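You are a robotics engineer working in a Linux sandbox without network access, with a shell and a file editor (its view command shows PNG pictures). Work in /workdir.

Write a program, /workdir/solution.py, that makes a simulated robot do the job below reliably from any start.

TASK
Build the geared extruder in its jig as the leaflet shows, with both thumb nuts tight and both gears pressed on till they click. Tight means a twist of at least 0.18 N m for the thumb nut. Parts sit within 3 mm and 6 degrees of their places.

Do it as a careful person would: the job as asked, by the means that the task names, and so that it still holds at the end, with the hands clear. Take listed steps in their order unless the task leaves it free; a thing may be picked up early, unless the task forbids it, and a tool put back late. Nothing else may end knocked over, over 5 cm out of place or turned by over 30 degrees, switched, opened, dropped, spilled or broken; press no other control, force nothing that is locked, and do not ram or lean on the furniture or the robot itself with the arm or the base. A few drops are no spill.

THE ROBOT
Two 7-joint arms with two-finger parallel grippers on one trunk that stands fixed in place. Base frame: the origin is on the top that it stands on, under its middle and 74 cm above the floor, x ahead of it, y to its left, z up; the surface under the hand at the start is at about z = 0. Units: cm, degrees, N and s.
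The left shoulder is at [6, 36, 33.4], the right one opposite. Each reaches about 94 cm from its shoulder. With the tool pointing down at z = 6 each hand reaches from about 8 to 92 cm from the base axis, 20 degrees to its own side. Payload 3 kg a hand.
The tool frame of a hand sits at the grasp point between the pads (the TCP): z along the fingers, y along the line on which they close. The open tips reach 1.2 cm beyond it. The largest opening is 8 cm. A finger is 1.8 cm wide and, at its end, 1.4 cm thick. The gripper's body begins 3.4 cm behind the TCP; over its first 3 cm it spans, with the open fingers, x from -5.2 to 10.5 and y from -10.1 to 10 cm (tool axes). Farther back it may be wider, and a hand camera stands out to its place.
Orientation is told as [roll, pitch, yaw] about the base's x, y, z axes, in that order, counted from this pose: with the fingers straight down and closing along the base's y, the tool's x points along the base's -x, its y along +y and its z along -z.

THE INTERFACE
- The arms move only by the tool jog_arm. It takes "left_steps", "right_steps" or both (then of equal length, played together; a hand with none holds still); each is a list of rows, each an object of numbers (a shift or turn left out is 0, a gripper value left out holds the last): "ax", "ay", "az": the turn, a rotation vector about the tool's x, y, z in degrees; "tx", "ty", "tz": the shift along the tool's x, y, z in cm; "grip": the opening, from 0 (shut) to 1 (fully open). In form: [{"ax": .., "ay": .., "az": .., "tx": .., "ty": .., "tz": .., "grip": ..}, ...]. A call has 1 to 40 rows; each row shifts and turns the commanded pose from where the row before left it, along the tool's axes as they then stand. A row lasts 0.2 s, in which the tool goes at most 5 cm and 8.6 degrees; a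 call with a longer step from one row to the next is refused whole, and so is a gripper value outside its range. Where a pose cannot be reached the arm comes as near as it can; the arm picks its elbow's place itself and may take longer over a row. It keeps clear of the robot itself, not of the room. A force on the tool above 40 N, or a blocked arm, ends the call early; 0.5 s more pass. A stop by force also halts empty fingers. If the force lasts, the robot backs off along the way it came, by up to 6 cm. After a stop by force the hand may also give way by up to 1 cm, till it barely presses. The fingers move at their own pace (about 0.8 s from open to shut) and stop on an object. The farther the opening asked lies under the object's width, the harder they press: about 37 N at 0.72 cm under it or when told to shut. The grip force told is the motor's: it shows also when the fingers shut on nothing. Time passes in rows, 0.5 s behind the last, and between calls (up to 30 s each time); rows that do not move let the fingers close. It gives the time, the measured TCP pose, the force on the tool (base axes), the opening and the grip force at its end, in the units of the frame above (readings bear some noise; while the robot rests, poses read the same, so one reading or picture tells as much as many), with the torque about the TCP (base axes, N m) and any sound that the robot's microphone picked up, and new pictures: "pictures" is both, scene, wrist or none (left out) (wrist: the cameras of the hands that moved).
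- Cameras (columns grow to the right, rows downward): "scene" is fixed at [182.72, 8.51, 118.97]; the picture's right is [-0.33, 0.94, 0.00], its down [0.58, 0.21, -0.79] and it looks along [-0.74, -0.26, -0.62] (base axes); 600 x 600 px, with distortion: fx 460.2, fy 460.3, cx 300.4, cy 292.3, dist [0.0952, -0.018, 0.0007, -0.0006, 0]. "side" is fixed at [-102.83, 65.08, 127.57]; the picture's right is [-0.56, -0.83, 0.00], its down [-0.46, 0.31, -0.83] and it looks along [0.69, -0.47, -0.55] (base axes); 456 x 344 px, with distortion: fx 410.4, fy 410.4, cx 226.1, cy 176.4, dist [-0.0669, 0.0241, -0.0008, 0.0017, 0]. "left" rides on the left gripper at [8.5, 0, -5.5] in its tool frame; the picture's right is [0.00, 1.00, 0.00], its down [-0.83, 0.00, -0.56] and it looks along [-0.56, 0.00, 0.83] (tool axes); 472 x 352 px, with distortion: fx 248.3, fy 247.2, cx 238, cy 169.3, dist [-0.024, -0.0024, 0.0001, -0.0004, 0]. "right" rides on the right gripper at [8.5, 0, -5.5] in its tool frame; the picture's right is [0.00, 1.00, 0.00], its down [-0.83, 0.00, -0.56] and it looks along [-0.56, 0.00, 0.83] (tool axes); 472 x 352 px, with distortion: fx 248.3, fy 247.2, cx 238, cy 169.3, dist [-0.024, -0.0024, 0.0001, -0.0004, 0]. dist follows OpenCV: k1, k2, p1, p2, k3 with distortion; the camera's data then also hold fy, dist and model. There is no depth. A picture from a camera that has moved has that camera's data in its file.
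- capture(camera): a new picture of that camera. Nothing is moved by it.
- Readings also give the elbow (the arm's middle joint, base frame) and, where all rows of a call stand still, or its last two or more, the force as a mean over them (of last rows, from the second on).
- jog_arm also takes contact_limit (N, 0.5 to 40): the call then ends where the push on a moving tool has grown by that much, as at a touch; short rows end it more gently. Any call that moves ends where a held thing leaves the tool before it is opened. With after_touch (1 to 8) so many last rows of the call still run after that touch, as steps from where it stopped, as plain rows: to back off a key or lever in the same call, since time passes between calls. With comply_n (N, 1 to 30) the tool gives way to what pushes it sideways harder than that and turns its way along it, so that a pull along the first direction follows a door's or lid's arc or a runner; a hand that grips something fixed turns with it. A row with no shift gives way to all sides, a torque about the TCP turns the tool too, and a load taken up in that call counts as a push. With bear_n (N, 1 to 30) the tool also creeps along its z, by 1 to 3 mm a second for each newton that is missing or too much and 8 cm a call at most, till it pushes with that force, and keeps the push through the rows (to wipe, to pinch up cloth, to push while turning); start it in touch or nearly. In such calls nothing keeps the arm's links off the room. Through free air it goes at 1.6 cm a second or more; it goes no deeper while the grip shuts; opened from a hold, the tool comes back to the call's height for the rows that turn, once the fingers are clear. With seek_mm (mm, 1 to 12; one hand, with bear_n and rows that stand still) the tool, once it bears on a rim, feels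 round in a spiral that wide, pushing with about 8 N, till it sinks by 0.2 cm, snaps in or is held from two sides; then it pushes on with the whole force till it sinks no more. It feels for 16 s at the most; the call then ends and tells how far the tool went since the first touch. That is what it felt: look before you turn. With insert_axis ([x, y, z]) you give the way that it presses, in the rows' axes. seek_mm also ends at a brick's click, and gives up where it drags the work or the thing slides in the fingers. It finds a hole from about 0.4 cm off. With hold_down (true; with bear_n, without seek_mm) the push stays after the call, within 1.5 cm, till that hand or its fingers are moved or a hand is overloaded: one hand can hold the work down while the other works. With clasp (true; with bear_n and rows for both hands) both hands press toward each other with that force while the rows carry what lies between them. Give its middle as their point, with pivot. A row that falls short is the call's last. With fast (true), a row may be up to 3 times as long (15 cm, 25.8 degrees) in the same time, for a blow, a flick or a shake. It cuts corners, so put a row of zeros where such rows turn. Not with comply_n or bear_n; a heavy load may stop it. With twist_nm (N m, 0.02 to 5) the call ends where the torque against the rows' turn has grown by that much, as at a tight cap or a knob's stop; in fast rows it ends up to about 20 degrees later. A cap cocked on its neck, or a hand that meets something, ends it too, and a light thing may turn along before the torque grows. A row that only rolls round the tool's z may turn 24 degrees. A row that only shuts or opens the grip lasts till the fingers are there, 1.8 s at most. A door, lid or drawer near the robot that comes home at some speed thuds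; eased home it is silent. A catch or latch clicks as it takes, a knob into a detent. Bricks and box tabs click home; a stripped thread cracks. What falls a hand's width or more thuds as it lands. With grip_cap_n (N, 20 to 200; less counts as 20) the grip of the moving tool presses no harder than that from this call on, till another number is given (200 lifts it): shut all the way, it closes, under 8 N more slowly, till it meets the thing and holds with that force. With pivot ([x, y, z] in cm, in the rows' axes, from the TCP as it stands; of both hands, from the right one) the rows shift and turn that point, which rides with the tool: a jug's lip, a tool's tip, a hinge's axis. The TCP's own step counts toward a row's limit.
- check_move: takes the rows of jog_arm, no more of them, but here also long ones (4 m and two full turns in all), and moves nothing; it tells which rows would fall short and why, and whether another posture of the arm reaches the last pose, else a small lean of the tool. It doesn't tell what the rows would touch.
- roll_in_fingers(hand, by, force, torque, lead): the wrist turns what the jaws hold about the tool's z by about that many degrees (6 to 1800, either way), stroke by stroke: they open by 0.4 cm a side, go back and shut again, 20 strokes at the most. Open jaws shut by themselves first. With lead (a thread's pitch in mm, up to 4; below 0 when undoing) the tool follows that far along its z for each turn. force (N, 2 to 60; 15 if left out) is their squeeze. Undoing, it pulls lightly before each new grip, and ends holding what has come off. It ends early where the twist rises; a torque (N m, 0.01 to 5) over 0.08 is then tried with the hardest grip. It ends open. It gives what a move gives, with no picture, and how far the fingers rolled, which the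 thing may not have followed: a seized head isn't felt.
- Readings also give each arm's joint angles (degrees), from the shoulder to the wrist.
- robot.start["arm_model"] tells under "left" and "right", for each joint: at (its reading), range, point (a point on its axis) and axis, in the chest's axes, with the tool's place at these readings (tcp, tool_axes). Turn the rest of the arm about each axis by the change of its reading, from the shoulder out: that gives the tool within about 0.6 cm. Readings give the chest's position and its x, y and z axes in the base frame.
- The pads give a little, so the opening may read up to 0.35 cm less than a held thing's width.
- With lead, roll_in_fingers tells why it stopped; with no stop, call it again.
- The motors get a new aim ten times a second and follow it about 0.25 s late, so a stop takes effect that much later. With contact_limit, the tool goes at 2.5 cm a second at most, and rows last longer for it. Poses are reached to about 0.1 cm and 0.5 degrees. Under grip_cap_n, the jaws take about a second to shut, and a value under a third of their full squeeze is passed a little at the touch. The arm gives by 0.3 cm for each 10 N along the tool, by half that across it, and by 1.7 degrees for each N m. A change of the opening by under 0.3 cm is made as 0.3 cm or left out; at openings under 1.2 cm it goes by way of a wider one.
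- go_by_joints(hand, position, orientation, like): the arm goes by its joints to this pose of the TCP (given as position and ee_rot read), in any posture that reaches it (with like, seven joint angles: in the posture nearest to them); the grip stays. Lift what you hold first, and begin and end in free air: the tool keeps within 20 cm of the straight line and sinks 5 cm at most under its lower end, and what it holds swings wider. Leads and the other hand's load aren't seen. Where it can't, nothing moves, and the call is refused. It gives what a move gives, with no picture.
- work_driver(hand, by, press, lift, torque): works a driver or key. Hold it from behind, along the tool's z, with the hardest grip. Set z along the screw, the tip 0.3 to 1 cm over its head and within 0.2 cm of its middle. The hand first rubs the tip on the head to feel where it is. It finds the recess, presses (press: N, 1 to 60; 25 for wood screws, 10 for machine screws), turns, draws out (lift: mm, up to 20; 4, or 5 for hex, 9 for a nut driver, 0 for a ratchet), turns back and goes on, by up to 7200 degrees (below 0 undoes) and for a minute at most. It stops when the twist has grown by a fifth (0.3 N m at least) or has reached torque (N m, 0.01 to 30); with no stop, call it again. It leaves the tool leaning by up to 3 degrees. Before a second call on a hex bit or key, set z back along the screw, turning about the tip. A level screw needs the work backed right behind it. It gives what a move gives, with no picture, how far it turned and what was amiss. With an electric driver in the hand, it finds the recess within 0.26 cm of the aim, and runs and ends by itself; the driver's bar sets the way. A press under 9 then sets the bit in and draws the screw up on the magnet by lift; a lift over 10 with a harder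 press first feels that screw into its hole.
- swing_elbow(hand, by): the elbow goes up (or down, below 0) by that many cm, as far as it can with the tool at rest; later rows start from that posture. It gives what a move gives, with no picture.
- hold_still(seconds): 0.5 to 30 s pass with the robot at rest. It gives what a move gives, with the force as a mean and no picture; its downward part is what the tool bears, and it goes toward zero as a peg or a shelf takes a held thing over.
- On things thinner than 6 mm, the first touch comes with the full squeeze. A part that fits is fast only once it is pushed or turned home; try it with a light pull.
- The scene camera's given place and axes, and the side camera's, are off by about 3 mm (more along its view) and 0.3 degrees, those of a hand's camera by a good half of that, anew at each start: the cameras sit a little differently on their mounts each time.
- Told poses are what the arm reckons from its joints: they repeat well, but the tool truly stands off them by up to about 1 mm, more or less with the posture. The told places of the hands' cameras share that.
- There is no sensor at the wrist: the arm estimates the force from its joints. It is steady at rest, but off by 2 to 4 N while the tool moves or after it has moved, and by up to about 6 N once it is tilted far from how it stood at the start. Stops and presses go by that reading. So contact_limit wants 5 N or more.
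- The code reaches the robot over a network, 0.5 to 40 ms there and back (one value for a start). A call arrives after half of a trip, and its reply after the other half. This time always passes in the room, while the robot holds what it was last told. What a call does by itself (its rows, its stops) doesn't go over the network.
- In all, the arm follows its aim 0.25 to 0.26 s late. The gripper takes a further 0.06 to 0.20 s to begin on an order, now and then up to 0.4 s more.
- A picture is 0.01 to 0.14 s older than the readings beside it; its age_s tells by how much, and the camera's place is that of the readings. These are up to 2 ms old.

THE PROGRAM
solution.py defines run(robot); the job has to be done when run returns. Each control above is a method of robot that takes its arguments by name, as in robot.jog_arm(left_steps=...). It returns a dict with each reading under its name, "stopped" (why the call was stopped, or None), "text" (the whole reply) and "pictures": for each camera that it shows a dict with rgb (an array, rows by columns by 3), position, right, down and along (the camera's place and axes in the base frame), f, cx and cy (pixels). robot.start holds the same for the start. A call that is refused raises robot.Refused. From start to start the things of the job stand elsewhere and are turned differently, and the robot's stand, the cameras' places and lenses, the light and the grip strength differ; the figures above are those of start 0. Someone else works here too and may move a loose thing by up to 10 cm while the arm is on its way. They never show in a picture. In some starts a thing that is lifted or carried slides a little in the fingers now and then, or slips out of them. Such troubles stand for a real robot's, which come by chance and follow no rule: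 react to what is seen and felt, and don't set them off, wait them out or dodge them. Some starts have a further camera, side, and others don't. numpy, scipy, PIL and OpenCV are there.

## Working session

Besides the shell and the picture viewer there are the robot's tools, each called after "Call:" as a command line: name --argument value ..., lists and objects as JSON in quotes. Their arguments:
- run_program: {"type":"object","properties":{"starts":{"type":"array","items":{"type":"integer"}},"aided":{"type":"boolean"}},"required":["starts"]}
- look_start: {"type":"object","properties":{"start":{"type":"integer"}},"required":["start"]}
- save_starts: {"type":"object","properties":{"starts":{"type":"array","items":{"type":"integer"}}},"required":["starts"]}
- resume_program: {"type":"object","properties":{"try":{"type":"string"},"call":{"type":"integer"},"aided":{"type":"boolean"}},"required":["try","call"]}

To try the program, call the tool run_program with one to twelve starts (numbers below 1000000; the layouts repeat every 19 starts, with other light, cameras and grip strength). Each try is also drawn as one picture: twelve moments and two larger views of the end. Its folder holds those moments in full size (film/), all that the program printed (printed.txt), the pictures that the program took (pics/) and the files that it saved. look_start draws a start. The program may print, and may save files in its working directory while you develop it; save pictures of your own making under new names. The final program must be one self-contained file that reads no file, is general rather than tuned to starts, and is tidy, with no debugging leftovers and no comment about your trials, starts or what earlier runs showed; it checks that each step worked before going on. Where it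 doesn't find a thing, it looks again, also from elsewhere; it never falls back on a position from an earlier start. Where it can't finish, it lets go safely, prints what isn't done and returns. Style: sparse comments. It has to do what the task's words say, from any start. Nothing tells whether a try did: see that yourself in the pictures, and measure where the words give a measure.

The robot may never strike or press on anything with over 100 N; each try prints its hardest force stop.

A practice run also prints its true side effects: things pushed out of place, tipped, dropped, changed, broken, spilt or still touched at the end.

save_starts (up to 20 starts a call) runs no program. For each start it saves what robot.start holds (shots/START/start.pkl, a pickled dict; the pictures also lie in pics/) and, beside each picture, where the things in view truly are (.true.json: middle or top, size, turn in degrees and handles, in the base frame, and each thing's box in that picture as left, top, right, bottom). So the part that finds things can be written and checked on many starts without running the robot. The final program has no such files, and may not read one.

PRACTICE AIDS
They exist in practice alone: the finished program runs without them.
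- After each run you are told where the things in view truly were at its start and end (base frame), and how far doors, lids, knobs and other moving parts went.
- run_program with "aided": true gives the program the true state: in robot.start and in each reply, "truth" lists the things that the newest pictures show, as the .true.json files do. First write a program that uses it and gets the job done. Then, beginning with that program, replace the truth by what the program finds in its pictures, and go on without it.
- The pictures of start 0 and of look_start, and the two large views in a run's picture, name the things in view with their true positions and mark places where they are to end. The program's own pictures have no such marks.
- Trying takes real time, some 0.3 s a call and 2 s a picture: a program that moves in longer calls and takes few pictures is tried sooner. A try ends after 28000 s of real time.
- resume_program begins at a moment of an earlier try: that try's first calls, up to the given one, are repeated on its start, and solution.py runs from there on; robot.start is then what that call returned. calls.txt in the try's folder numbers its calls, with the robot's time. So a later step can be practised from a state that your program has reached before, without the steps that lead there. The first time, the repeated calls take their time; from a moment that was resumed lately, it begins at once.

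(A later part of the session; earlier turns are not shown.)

```bash
cd /workdir && wc -l dev/p*.py && cat dev/p7_job.py
```

```text
  196 dev/p1_geom.py
  220 dev/p2_kit.py
  302 dev/p3_vision.py
  178 dev/p4_world.py
  188 dev/p5_arm.py
   72 dev/p6_plan.py
  518 dev/p7_job.py
 1674 total
# ---------------------------------------------------------------- the job

# seat: the part's place in the kit's axes; on: the step whose part it goes onto; entry: how high over the seat it
# meets that; short: how high over the seat the fingers let go; width, yaws, tips: how they may hold it;
# press: the point on the part, the opening and the force with which the finger tips press it home.
Step = namedtuple("Step", "name kind seat on entry short width yaws tips press")
FIRM, LIGHT = 30, 12
STEPS = {step.name: step for step in (
    Step("motor", MOTOR, (MOTOR_X, 0, 0.5), None, 1.7, 0,
         4.2, (0, 180), [(0, 0, 2.2)], None),
    Step("shaft bearing", BEARING, (SHAFT_X, 0, DECK), None, 0.4, 0.1,
         2.4, (0,), [(0, 0, 0.4)], ((0, 0, 0.8), 1.2, FIRM)),
    Step("drive shaft", SHAFT, (SHAFT_X, 0, DECK), "shaft bearing", 0.8, 0,
         0.8, (0,), [(0, 0, 2.75)], None),
    Step("idler arm", IDLER, (*PIVOT, DECK), None, 1.5, 0.15,
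         1.4, (90, -90), [(0, -0.35, 0.2)], ((0, 0.1, 0.8), 1.2, LIGHT)),
    Step("idler bearing", BEARING, (*np.add(PIVOT, IDLER_PIN), DECK + 0.8), "idler arm", 1.0, 0.42,
         2.4, (0,), [(0, 0, 0.3)], ((0, 0, 0.8), 1.2, FIRM)),
    Step("spring", SPRING, (-5.6, 2.0, DECK + 0.6), None, 1.05, 0.58,
         2.2, (-90,), [(0, 0.2, -0.05)], ((0, 0.7, 0.6), 0, LIGHT)),
    Step("filament guide", GUIDE, (*SOCKET, DECK), None, 0.5, 0.1,
         1.4, (-90, 90), [(0, -0.25, 1.5)], None),
    Step("cover plate", COVER, (0, 0, POST_TOP), None, 2.7, 0,
         4.4, (0, 180), [(0.6, 0, -0.3), (0.6, 0, 0.15)], ((0.6, 0, 0.6), 2.5, LIGHT)),
    Step("first thumb nut", NUT, (STUDS_X[0], 0, COVER_TOP), None, 0.65, 0,
         2.6, (55,), [(0, 0, 0.3)], None),
    Step("second thumb nut", NUT, (STUDS_X[1], 0, COVER_TOP), None, 0.65, 0,
         2.6, (55,), [(0, 0, 0.3)], None),
    Step("small gear", PINION, (MOTOR_X, 0, 5.1), "motor", 1.8, 0.2,
         1.5, (0,), [(0, 0, 1.15)], ((0, 0, 2.1), 0, FIRM)),
    Step("large gear", WHEEL, (SHAFT_X, 0, 5.1), "drive shaft", 2.0, 0.2,
         2.4, (0,), [(0, 0, 1.15)], ((0, 0, 2.1), 1.2, FIRM)),
)}
# The leaflet's order. A step that is named again is looked over again, since later work can shift its part.
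ORDER = ("motor", "shaft bearing", "drive shaft", "idler arm", "idler bearing", "idler arm", "spring",
         "filament guide", "spring", "cover plate", "first thumb nut", "second thumb nut", "filament guide",
         "small gear", "large gear", "filament guide")
SNUG, TIGHT = 0.25, 0.4  # N m
STROKE, LEAD = 116, 0.1


def grasps_for(step):
    return np.array([pose(np.add(tips, EZ * 1.2), tool_axes(yaw)) for tips in step.tips for yaw in step.yaws])


def sticks(step):
    """Whether the part, once started, would take the kit along if it were lifted."""
    return step.kind in (BEARING, NUT, PINION, WHEEL)


def misfit(part, goal):
    """How far the part is from the goal: sideways, in height and in degrees, other than as it is free to turn."""
    point = np.zeros(3) if part.kind is IDLER else part.shape.middle()
    away = apply(part.T, point) - apply(goal, point)
    if part.kind.period < 40 or part.kind is IDLER:
        angle = min(angle_between((part.T @ S)[:3, 2], goal[:3, 2]) for S in part.kind.alike)
    elif part.kind is SPRING:
        angle = abs(wrap(angle_between(part.T[:3, 0], goal[:3, 0]), 180))
    else:
        angle = min(norm(rotvec(inv(goal) @ part.T @ S)) for S in part.kind.alike)
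    return norm(away[:2]), away[2], angle


class Builder:
    def __init__(self, robot):
        self.robot = robot
        self.arms = Arm(robot, "left"), Arm(robot, "right")
        self.world = None
        self.built, self.shunned = {}, []

    # ---- getting about

    def go(self, poses):
        reply = self.arm.follow(poses)
        if reply["stopped"] or self.arm.off(poses[-1]) > 1.5:
            raise Mishap(f"the arm did not get there ({reply['stopped']})")
        self.arm.raise_elbow()

    def travel(self, goal):
        """Goes up, across and down, high enough to clear any loose part wherever it has been put."""
        arm, start = self.arm, self.arm.T
        relief = self.world.relief(arm.load) if self.world else Relief([])
        loose = [p for p in self.world.loose() if p is not arm.load] if self.world else []
        floor = max([apply(p.T, p.shape.corners)[:, 2].max() for p in loose if p.kind is not SHAFT], default=0)
        cargo = apply(arm.held, arm.load.shape.wire) if arm.load else EZ[None] * 1.2
        stride = 2.5 if arm.load else 4.0
        for height in np.arange(min(start[2, 3], goal[2, 3]), 50):
            high = [shifted(T, EZ * max(0, height - T[2, 3])) for T in (start, goal)]
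            way = np.array(arm.way(*high, 0.8))
            lowest = apply_each(way, cargo)
            if max(arm.lifts(relief, way, 0, round(arm.gap, 1))[-1].max(), relief.lifts(lowest)[-1].max(),
                   floor - lowest[..., 2].min()) < -1:
                break
        corners = [start] + high + [goal]
        legs = [arm.way(a, b, stride) for a, b in zip(corners, corners[1:]) if not np.allclose(a, b)]
        self.go(sum(legs, []) or [goal])

    def park(self, arm):
        arm.rise(max(0, 34 - arm.T[2, 3]), 3.5)
        arm.move(arm.home)

    def use(self, arm):
        if arm is not self.arm:
            self.park(self.arm)
            self.arm = arm
        if not arm.calibrated:
            self.calibrate([])

    def look_from(self, tool):
        self.travel(tool)
        return self.arm.look()

    # ---- looking

    def calibrate(self, views):
        """Finds how the camera sits on the hand, from views all round the frame."""
        arm, frame = self.arm, self.world.frame
        views = list(views)
        for yaw, pitch in ((0, 25), (0, 0), (-90, 0), (-175, 0)):
            R = tool_axes(yaw * arm.sign, pitch)
            views.append(self.look_from(camera_pose(frame.middle() - 17 * R @ GAZE, R)))
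        T, arm.mount = calibrate(views, frame.T, arm.mount)
        self.world.move_kit(T)
        arm.calibrated = True

    def wide_view(self, x, y):
        """A view from high over this point, or from as near to there as the arm gets."""
        options = list(product(range(-20, 21), (20, 10, 0)))
        tools = np.array([camera_pose((x + ahead, y, 29), tool_axes(0, pitch)) for ahead, pitch in options])
        costs = self.arm.strain(tools) + [abs(ahead) + 0.25 * (20 - pitch) for ahead, pitch in options]
        return self.look_from(tools[costs.argmin()])

    def survey_views(self, aside=0.0):
        x, y, _ = apply(self.world.board.T, (0, -6, 0))
        return [self.wide_view(x + ahead, y + aside) for ahead in (-32, -14, 4, 21)]

    def find_kit(self):
        self.park(self.arms[1])
        self.arm.rise(max(0, 32 - self.arm.T[2, 3]), 3.5)
        for x, y in ((40, 0), (50, 12), (30, 12), (45, -12)):
            overview = self.look_from(camera_pose((x, y, 42), tool_axes(0, 20)))
            score, T = find_frame(overview)
            if score > 0.3:
                break
        else:
            raise Mishap("the frame is not to be seen")
        world = self.world = World(T)
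        self.calibrate([overview])
        world.board.T = world.frame.T
        views = self.survey_views()
        world.fit_furniture([overview] + views)
        for kind in WANTED:
            score, T = world.spot(kind, views)
            if score > kind.sure:
                world.parts.append(Body(kind, T))

    def viewpoints(self, arm, part):
        """The tool's poses from which the arm can see the part closely, with a cost for each."""
        place, near = part.middle(), 13.5 + 0.6 * part.shape.radius()
        outward = unit(np.cross(place - arm.shoulder, EZ))
        tools, costs = [], []
        for yaw, lean, farther in product(range(0, 360, 20), (-20, 0, 15, 30), (0, 3, 7)):
            R = rot(outward * lean) @ tool_axes(yaw)
            eye = place - (near + farther) * R @ GAZE
            tools.append(camera_pose(eye, R))
            costs.append(0.015 * abs(lean) + 0.2 * farther + 2 * ramp(angle_between(R @ GAZE, -EZ), 40, 70)
                         + 4 * self.world.hidden_share(part, eye))
        tools = np.array(tools)
        clear = arm.lifts(self.world.relief(), tools, 0, OPEN)[-1] < -1
        return tools, np.where(clear, costs + arm.strain(tools), np.inf)

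    def close_views(self, part):
        tools, costs = self.viewpoints(self.arm, part)
        if np.isfinite(costs).sum() < 4:
            self.use(self.arms[self.arm is self.arms[0]])
            tools, costs = self.viewpoints(self.arm, part)
        views = []
        for _ in range(2 * np.isfinite(costs).any()):
            best = np.argmin(costs + np.abs(self.arm.twist(tools) - self.arm.twist(self.arm.T)) / 150)
            views.append(self.look_from(tools[best]))
            costs = costs + 4 * ramp(norm(tools[:, :3, :3] @ GAZE - tools[best, :3, :3] @ GAZE), 0.7, 0)
        return views

    def study(self, part):
        """Takes a close look at a part; tells whether it is there, and forgets it if not."""
        world, views = self.world, self.close_views(part)
        if norm(part.middle() - world.frame.middle()) < 9:
            world.follow_frame(views)
        score, T = world.examine(part, views)
        if score > 1.2 * part.kind.sure:
            part.T = T
        else:
            world.parts.remove(part)
        return part in world.parts

    def search(self, kind, near=None):
        """Looks for a part round where it was last, and then all over the table."""
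        def around():
            return [self.wide_view(max(near[0] - 6, 14), max(near[1], -6) + aside) for aside in (-5, 5)]

        looks = [self.survey_views, lambda: self.survey_views(18)]
        for look in looks if near is None else [around] + looks:
            views, dismissed = look(), []
            for _ in range(3):
                score, T = self.world.spot(kind, views, dismissed, fallen=True)
                if score < 0.8 * kind.sure:
                    break
                part = Body(kind, T)
                self.world.parts.append(part)
                if self.study(part):
                    return part
                dismissed.append(part.middle())
        raise Mishap("it is not to be seen")

    # ---- planning

    def seat_of(self, step):
        frame = self.world.frame.T
        T = frame @ pose(step.seat)
        if step.on:
            place = apply(self.built[step.on].T, np.subtract(step.seat, STEPS[step.on].seat) + EZ * step.entry)
            T = shifted(T, (place - T[:3, 3]) * (1, 1, 0))
        if step.kind is WHEEL:  # its teeth go between those of the small gear
            phase = wrap(yaw_of(inv(frame) @ self.built["small gear"].T), PINION.period)
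            T = T @ pose(yaw=-phase * WHEEL.period / PINION.period)
        return T @ pose(yaw=-1.0 * (step.kind is IDLER))

    def entered(self, part, step):
        aside, proud, angle = misfit(part, self.seat_of(step))
        return aside < 0.6 and -0.6 < proud < step.entry + 0.25 and angle < 25

    def free_place(self, part):
        """A clear patch of the board on which to set a part down."""
        relief = self.world.relief(part)
        places = apply(self.world.board.T, lattice((22, 8, 0), 1) + (0, -3, 0))
        around = places[:, None] + lattice((9, 9, 0), 0.5)
        x, y = np.moveaxis(relief.cell(around), -1, 0)
        rough = np.abs(relief.maps[3][x, y] - BOARD) > 0.2
        room = np.where(rough, norm(around - places[:, None]), 9).min(1)
        return places[np.argmax(room.clip(0, part.shape.radius() + 4) - 0.03 * norm(places - part.middle()))]

    def plan_direct(self, part, step, relief):
        """The best way to take the part as the step needs it held."""
        grasps, plans = grasps_for(step), []
        for arm in self.arms:
            costs = arm.strain(self.seat_of(step) @ grasps) + 0.3 * np.arange(len(grasps)) + self.bother(arm)
            plans.append(plan_pick(part, grasps, [step.width] * len(grasps), costs, arm, relief, self.shunned))
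        return min(plans, key=lambda plan: plan.cost)

    def bother(self, arm):
        return 0.6 * (arm is not self.arm) + 0.3 * (not arm.calibrated)

    def plan(self, part, step):
        """How to take the part, the grasp, and where to set it down first if it cannot be taken as the step needs."""
        relief, kind = self.world.relief(part), part.kind
        plan = self.plan_direct(part, step, relief)
        best = plan, grasps_for(step)[plan.index or 0], None
        for rests, extra in ((kind.rests[:1], 1.5), (kind.rests[1:], 12)):
            if best[0].cost > extra + 1 and rests:
                place = self.free_place(part)
                goals = np.array([World.resting(kind, place, S[:3, :3] @ R, BOARD) for R in rests for S in spins(12)])
                worth = [min(self.plan_direct(Body(kind, T), step, relief).cost, 6) for T in goals]
                for arm in self.arms:
                    costs, chosen = plan_rests(kind, goals, np.add(worth, extra + self.bother(arm)), arm, relief)
                    plan = plan_pick(part, *grasps_of(kind)[:2], costs, arm, relief, self.shunned)
                    if plan.cost < best[0].cost:
                        best = plan, grasps_of(kind)[0][plan.index], chosen[plan.index]
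        return best

    # ---- handling

    def take(self, part, plan, grasp):
        arm, pick = self.arm, plan.pick
        up = unit(EZ - pick[:3, 1] * pick[2, 1])
        clear = np.max((apply(part.T, part.shape.corners) - pick[:3, 3]) @ up) + 1.5
        self.travel(shifted(pick, up * (clear + 1.5)))
        score, T = self.world.track(part, [arm.look()], 0.4, 1.0)
        if score < part.kind.sure:
            raise Mishap("it is no longer where it was")
        pick, part.T = T @ inv(part.T) @ pick, T @ plan.relabel
        arm.grip(plan.gap)
        if arm.settle(shifted(pick, up * clear)):
            arm.settle(pick)
        if arm.off(pick) > 0.4:
            raise Mishap("the fingers met something beside it")
        before = arm.T
        arm.grip(0, grip_cap_n=200)
        if not plan.width - 0.45 < arm.gap < plan.width + 0.25:
            raise Mishap("the fingers did not close on it")
        arm.load, arm.width, part.seat, part.worked = part, arm.gap, None, 0
        arm.held = shifted(inv(grasp), apply(inv(before), pick[:3, 3]) * (1, 0, 1))
        arm.move(shifted(arm.T, up * 3), 0.6)
        self.check_load(arm.look())

    def check_load(self, view):
        """Sees how the part now lies in the fingers."""
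        arm, part = self.arm, self.arm.load
        sights, axes = self.world.sights([view], part.kind, part.middle(), part), arm.T[:3, :3]
        T = refine(sights, part.T, spread=(0.03, 0.03, 0.003, 0.05, 0.1, 0.2), axes=axes, reaches=(4, 3, 2, 2, 1.5))
        _, slid = climb(sights, T, [axes[:, 1]], [axes[:, 2]], (10, 5, 2))
        slid = refine(sights, slid, spread=(0.02, 0.03, 0.3, 0.1, 5, 0.2), axes=axes)
        if match(sights, slid)[0] > match(sights, T)[0] + 0.05:
            T = slid
        arm.held, part.T = inv(arm.T) @ T, T

    def let_go(self, wider=0.4):
        arm = self.arm
        arm.load = None
        arm.grip(arm.gap + wider)
        arm.rise(3.5)
        arm.grip(OPEN)

    def set_down(self, goal):
        arm = self.arm
        self.travel(shifted(goal @ inv(arm.held), EZ * 2))
        self.check_load(arm.look())
        tool = goal @ inv(arm.held)
        arm.settle(shifted(tool, EZ * 0.6))
        arm.feel(shifted(tool, -EZ * 0.3), 0.1)
        self.let_go(1.0)

    def hover(self, step):
        """Holds the part over its seat and looks; gives the tool's pose with which it would be seated."""
        arm, world = self.arm, self.world
        self.travel(shifted(self.seat_of(step) @ inv(arm.held), EZ * (step.entry + 2)))
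        view = arm.look()
        self.check_load(view)
        world.follow_frame([view])
        return self.seat_of(step) @ inv(arm.held)

    def caught(self):
        """Whether the held part is stopped on both sides, and so has gone onto its pin or stud."""
        arm, here, stops = self.arm, self.arm.T, []
        for side in (1, -1):
            if arm.feel(here @ pose(EY * 0.55 * side), 0.05):
                stops.append(arm.T)
        arm.feel(blend(*stops, 0.5) if len(stops) == 2 else here, 0.1)
        return len(stops) == 2

    def insert(self, step):
        """Lowers the held part to its seat, and feels for the way in if it does not go straight in."""
        arm = self.arm
        deep = step.short + np.clip(0.45 * (step.entry - step.short), 0.17, 0.4)
        for _ in range(3):
            tool, found = self.hover(step), False
            if arm.settle(shifted(tool, EZ * (step.entry + 0.35))):
                arm.feel(shifted(arm.T, EZ * (tool[2, 3] + (step.short or -0.2) - arm.T[2, 3])), 0.12)
            for width in (2,) if step.kind is NUT else (3, 4):
                if deep < arm.T[2, 3] - tool[2, 3] < step.entry + 0.4:
                    found = arm.jog([{}] * 3, bear_n=9, seek_mm=width)["stopped"]
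                    if not found:
                        arm.jog([{}] * 5, bear_n=1)
                        break
            away = arm.T[:3, 3] - tool[:3, 3]
            if norm(away[:2]) < 0.6 and away[2] > -0.4:
                if away[2] < deep + 0.03 or (found and step.kind is NUT) or (sticks(step) and self.caught()):
                    return
            arm.rise(step.entry + 2 - away[2])
        raise Mishap("it does not go in")

    def fetch(self, part, step):
        """Puts the part in, or else down in a way in which it can be taken better."""
        plan, grasp, rest = self.plan(part, step)
        if np.isinf(plan.cost):
            raise Mishap("the fingers cannot get at it")
        if plan.arm is not self.arm:
            self.use(plan.arm)
            return
        self.shunned.append(plan.pick)
        self.take(part, plan, grasp)
        self.shunned.pop()
        if rest is not None:
            self.set_down(rest)
            return
        self.insert(step)
        if step.kind is NUT:
            self.arm.jog([{"az": STROKE / 14}] * 14, bear_n=5)
        self.let_go(0.7 if step.kind is NUT else 0.4)

    # ---- finishing

    def reach_down(self, tool, gap, clear):
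        """Comes down to a pose from this far above it, with the fingers at this opening."""
        arm = self.arm
        self.travel(shifted(tool, EZ * (clear + 1.5)))
        arm.grip(gap)
        if arm.settle(shifted(tool, EZ * clear)):
            arm.settle(tool)
        if arm.off(tool) > 0.5:
            raise Mishap("the fingers met something on their way down")

    def press(self, part, step, proud):
        arm, (point, gap, force) = self.arm, step.press
        self.reach_down(self.seat_of(step) @ pose(np.add(point, EZ * (1.5 + max(proud, 0))), DOWN), gap, 0)
        arm.clicked = False
        for push in (*range(LIGHT, force + 1, 9), 1):
            arm.jog([{}] * 9, bear_n=push)
        arm.rise(3)
        arm.grip(OPEN)
        if part.kind in (PINION, WHEEL) and not (arm.clicked or part.worked):
            print(f"{step.name}: no click was heard")
        part.worked += 1

    def tighten(self, part, step, proud):
        """Runs the nut down stroke by stroke, till it withstands a twist well over the one asked for."""
        arm, seat = self.arm, self.seat_of(step) @ pose(np.add(step.tips[0], EZ * 1.2), DOWN)
        self.reach_down(shifted(seat, EZ * max(proud, 0)), 3.3, 1.6)
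        snug = False
        for _ in range(32):
            away = apply(inv(arm.T), seat[:3, 3] + EZ * max(proud, 0.05))
            back = (yaw_of(arm.T @ inv(seat)) - STROKE / 2) / 6
            arm.jog([{"grip": 3.3 / OPEN}, dict(zip(ROW, away.tolist()))] + [{"az": back}] * 6 + [{}, {"grip": 0}],
                    grip_cap_n=200 if snug else 20)
            if abs(arm.gap - step.width) > 0.5:
                raise Mishap("it is not between the fingers")
            rows, twist = (40, TIGHT) if snug else (6, SNUG)
            resisted = "torque" in str(arm.jog([{"az": STROKE / rows}] * rows, twist_nm=twist)["stopped"])
            if snug and resisted:
                part.worked += 1
                break
            snug = resisted
            proud -= LEAD * (STROKE / 2 - yaw_of(arm.T @ inv(seat))) / 360
        self.let_go(0.9)

    def square_idler(self):
        """Swings the idler arm clear of the spring's place, by closing the fingers loosely round its paddle."""
        idler = self.world.frame.T @ pose((*PIVOT, DECK), yaw=-1.5)
        self.reach_down(idler @ pose((-0.06, 5.95, 2.5), tool_axes(-90)), 4.0, 1.2)
        self.arm.jog([{"grip": gap / OPEN} for gap in np.linspace(3.5, 1.45, 6).tolist()] + [{}])
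        self.let_go(1.0)

    def right_guide(self):
        """Pushes the filament guide upright by its fitting, which stands out from under the cover."""
        tool = self.world.frame.T @ pose((SOCKET[0] + 0.25, SOCKET[1] + 1.6 - OPEN / 2, DECK + 1.95), DOWN)
        self.reach_down(tool @ pose(EY * 0.55), OPEN, 3.5)
        self.arm.feel(tool, 0.05)
        self.arm.feel(tool @ pose(EY * 0.35), 0.1)
        self.arm.rise(5)

    def advance(self, part, step):
        """Brings the part, as just seen, one move nearer to being built in; tells whether it already is."""
        _, proud, angle = misfit(part, self.seat_of(step))
        inside = self.entered(part, step) and angle < 15
        seated = inside and proud < 0.25 and angle < 10
        stuck = inside and sticks(step) and (proud < step.entry - 0.12 or step.kind is NUT)
        due = inside and part.worked < (1 if seated else 2 + stuck)
        if inside and step.kind is IDLER and not -4.5 < yaw_of(inv(self.world.frame.T) @ part.T) < 0.6:
            self.square_idler()
        elif due and step.kind is NUT:
            self.tighten(part, step, proud)
        elif due and step.press and (sticks(step) or proud > 0.18):
            self.press(part, step, proud)
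        elif seated:
            return True
        elif stuck:
            raise Mishap("it sticks short of its seat")
        elif step.kind is GUIDE and "cover plate" in self.built:
            self.right_guide()
        else:
            self.fetch(part, step)
        return False

    # ---- the whole

    def locate(self, part, step):
        """Looks closely at the part, or at any that the step can use; searches if it is not there."""
        if part not in self.world.parts:
            seat = self.seat_of(step)[:3, 3]
            part = min(self.world.loose(step.kind), key=lambda p: norm(p.middle() - seat), default=None)
        if part is None:
            return self.search(step.kind)
        if not self.entered(part, step):
            self.use(self.plan(part, step)[0].arm or self.arm)
        return part if self.study(part) else self.search(step.kind, part.middle())

    def recover(self):
        """Puts down what the hand still holds, and gets the hand clear."""
        arm, part = self.arm, self.arm.load
        if part:
            try:
                arm.rise(3)
                self.set_down(World.resting(part.kind, self.free_place(part), part.T[:3, :3], BOARD))
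                return
            except (Mishap, self.robot.Refused) as mishap:
                print(f"{part.kind.name}: {mishap}")
        self.let_go(0.6)
        arm.untangle()

    def build(self, step):
        part, mishaps, self.shunned = self.built.pop(step.name, None), 0, []
        for _ in range(20):
            try:
                part = self.locate(part, step)
                if self.advance(part, step):
                    part.seat = inv(self.world.frame.T) @ part.T
                    self.built[step.name] = part
                    return
            except (Mishap, self.robot.Refused) as mishap:
                print(f"{step.name}: {mishap}")
                self.recover()
                mishaps += 1
                if mishaps > 7:
                    break
        raise Mishap(f"the {step.name} could not be built in")


def run(robot):
    builder = Builder(robot)
    try:
        builder.find_kit()
        for name in ORDER:
            builder.build(STEPS[name])
    except (Mishap, robot.Refused) as mishap:
        print(f"Stopped: {mishap}.")
    builder.park(builder.arm)
    missing = [name for name in STEPS if name not in builder.built]
    print(f"Not done: {', '.join(missing)}." if missing else "The extruder is built.")
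```

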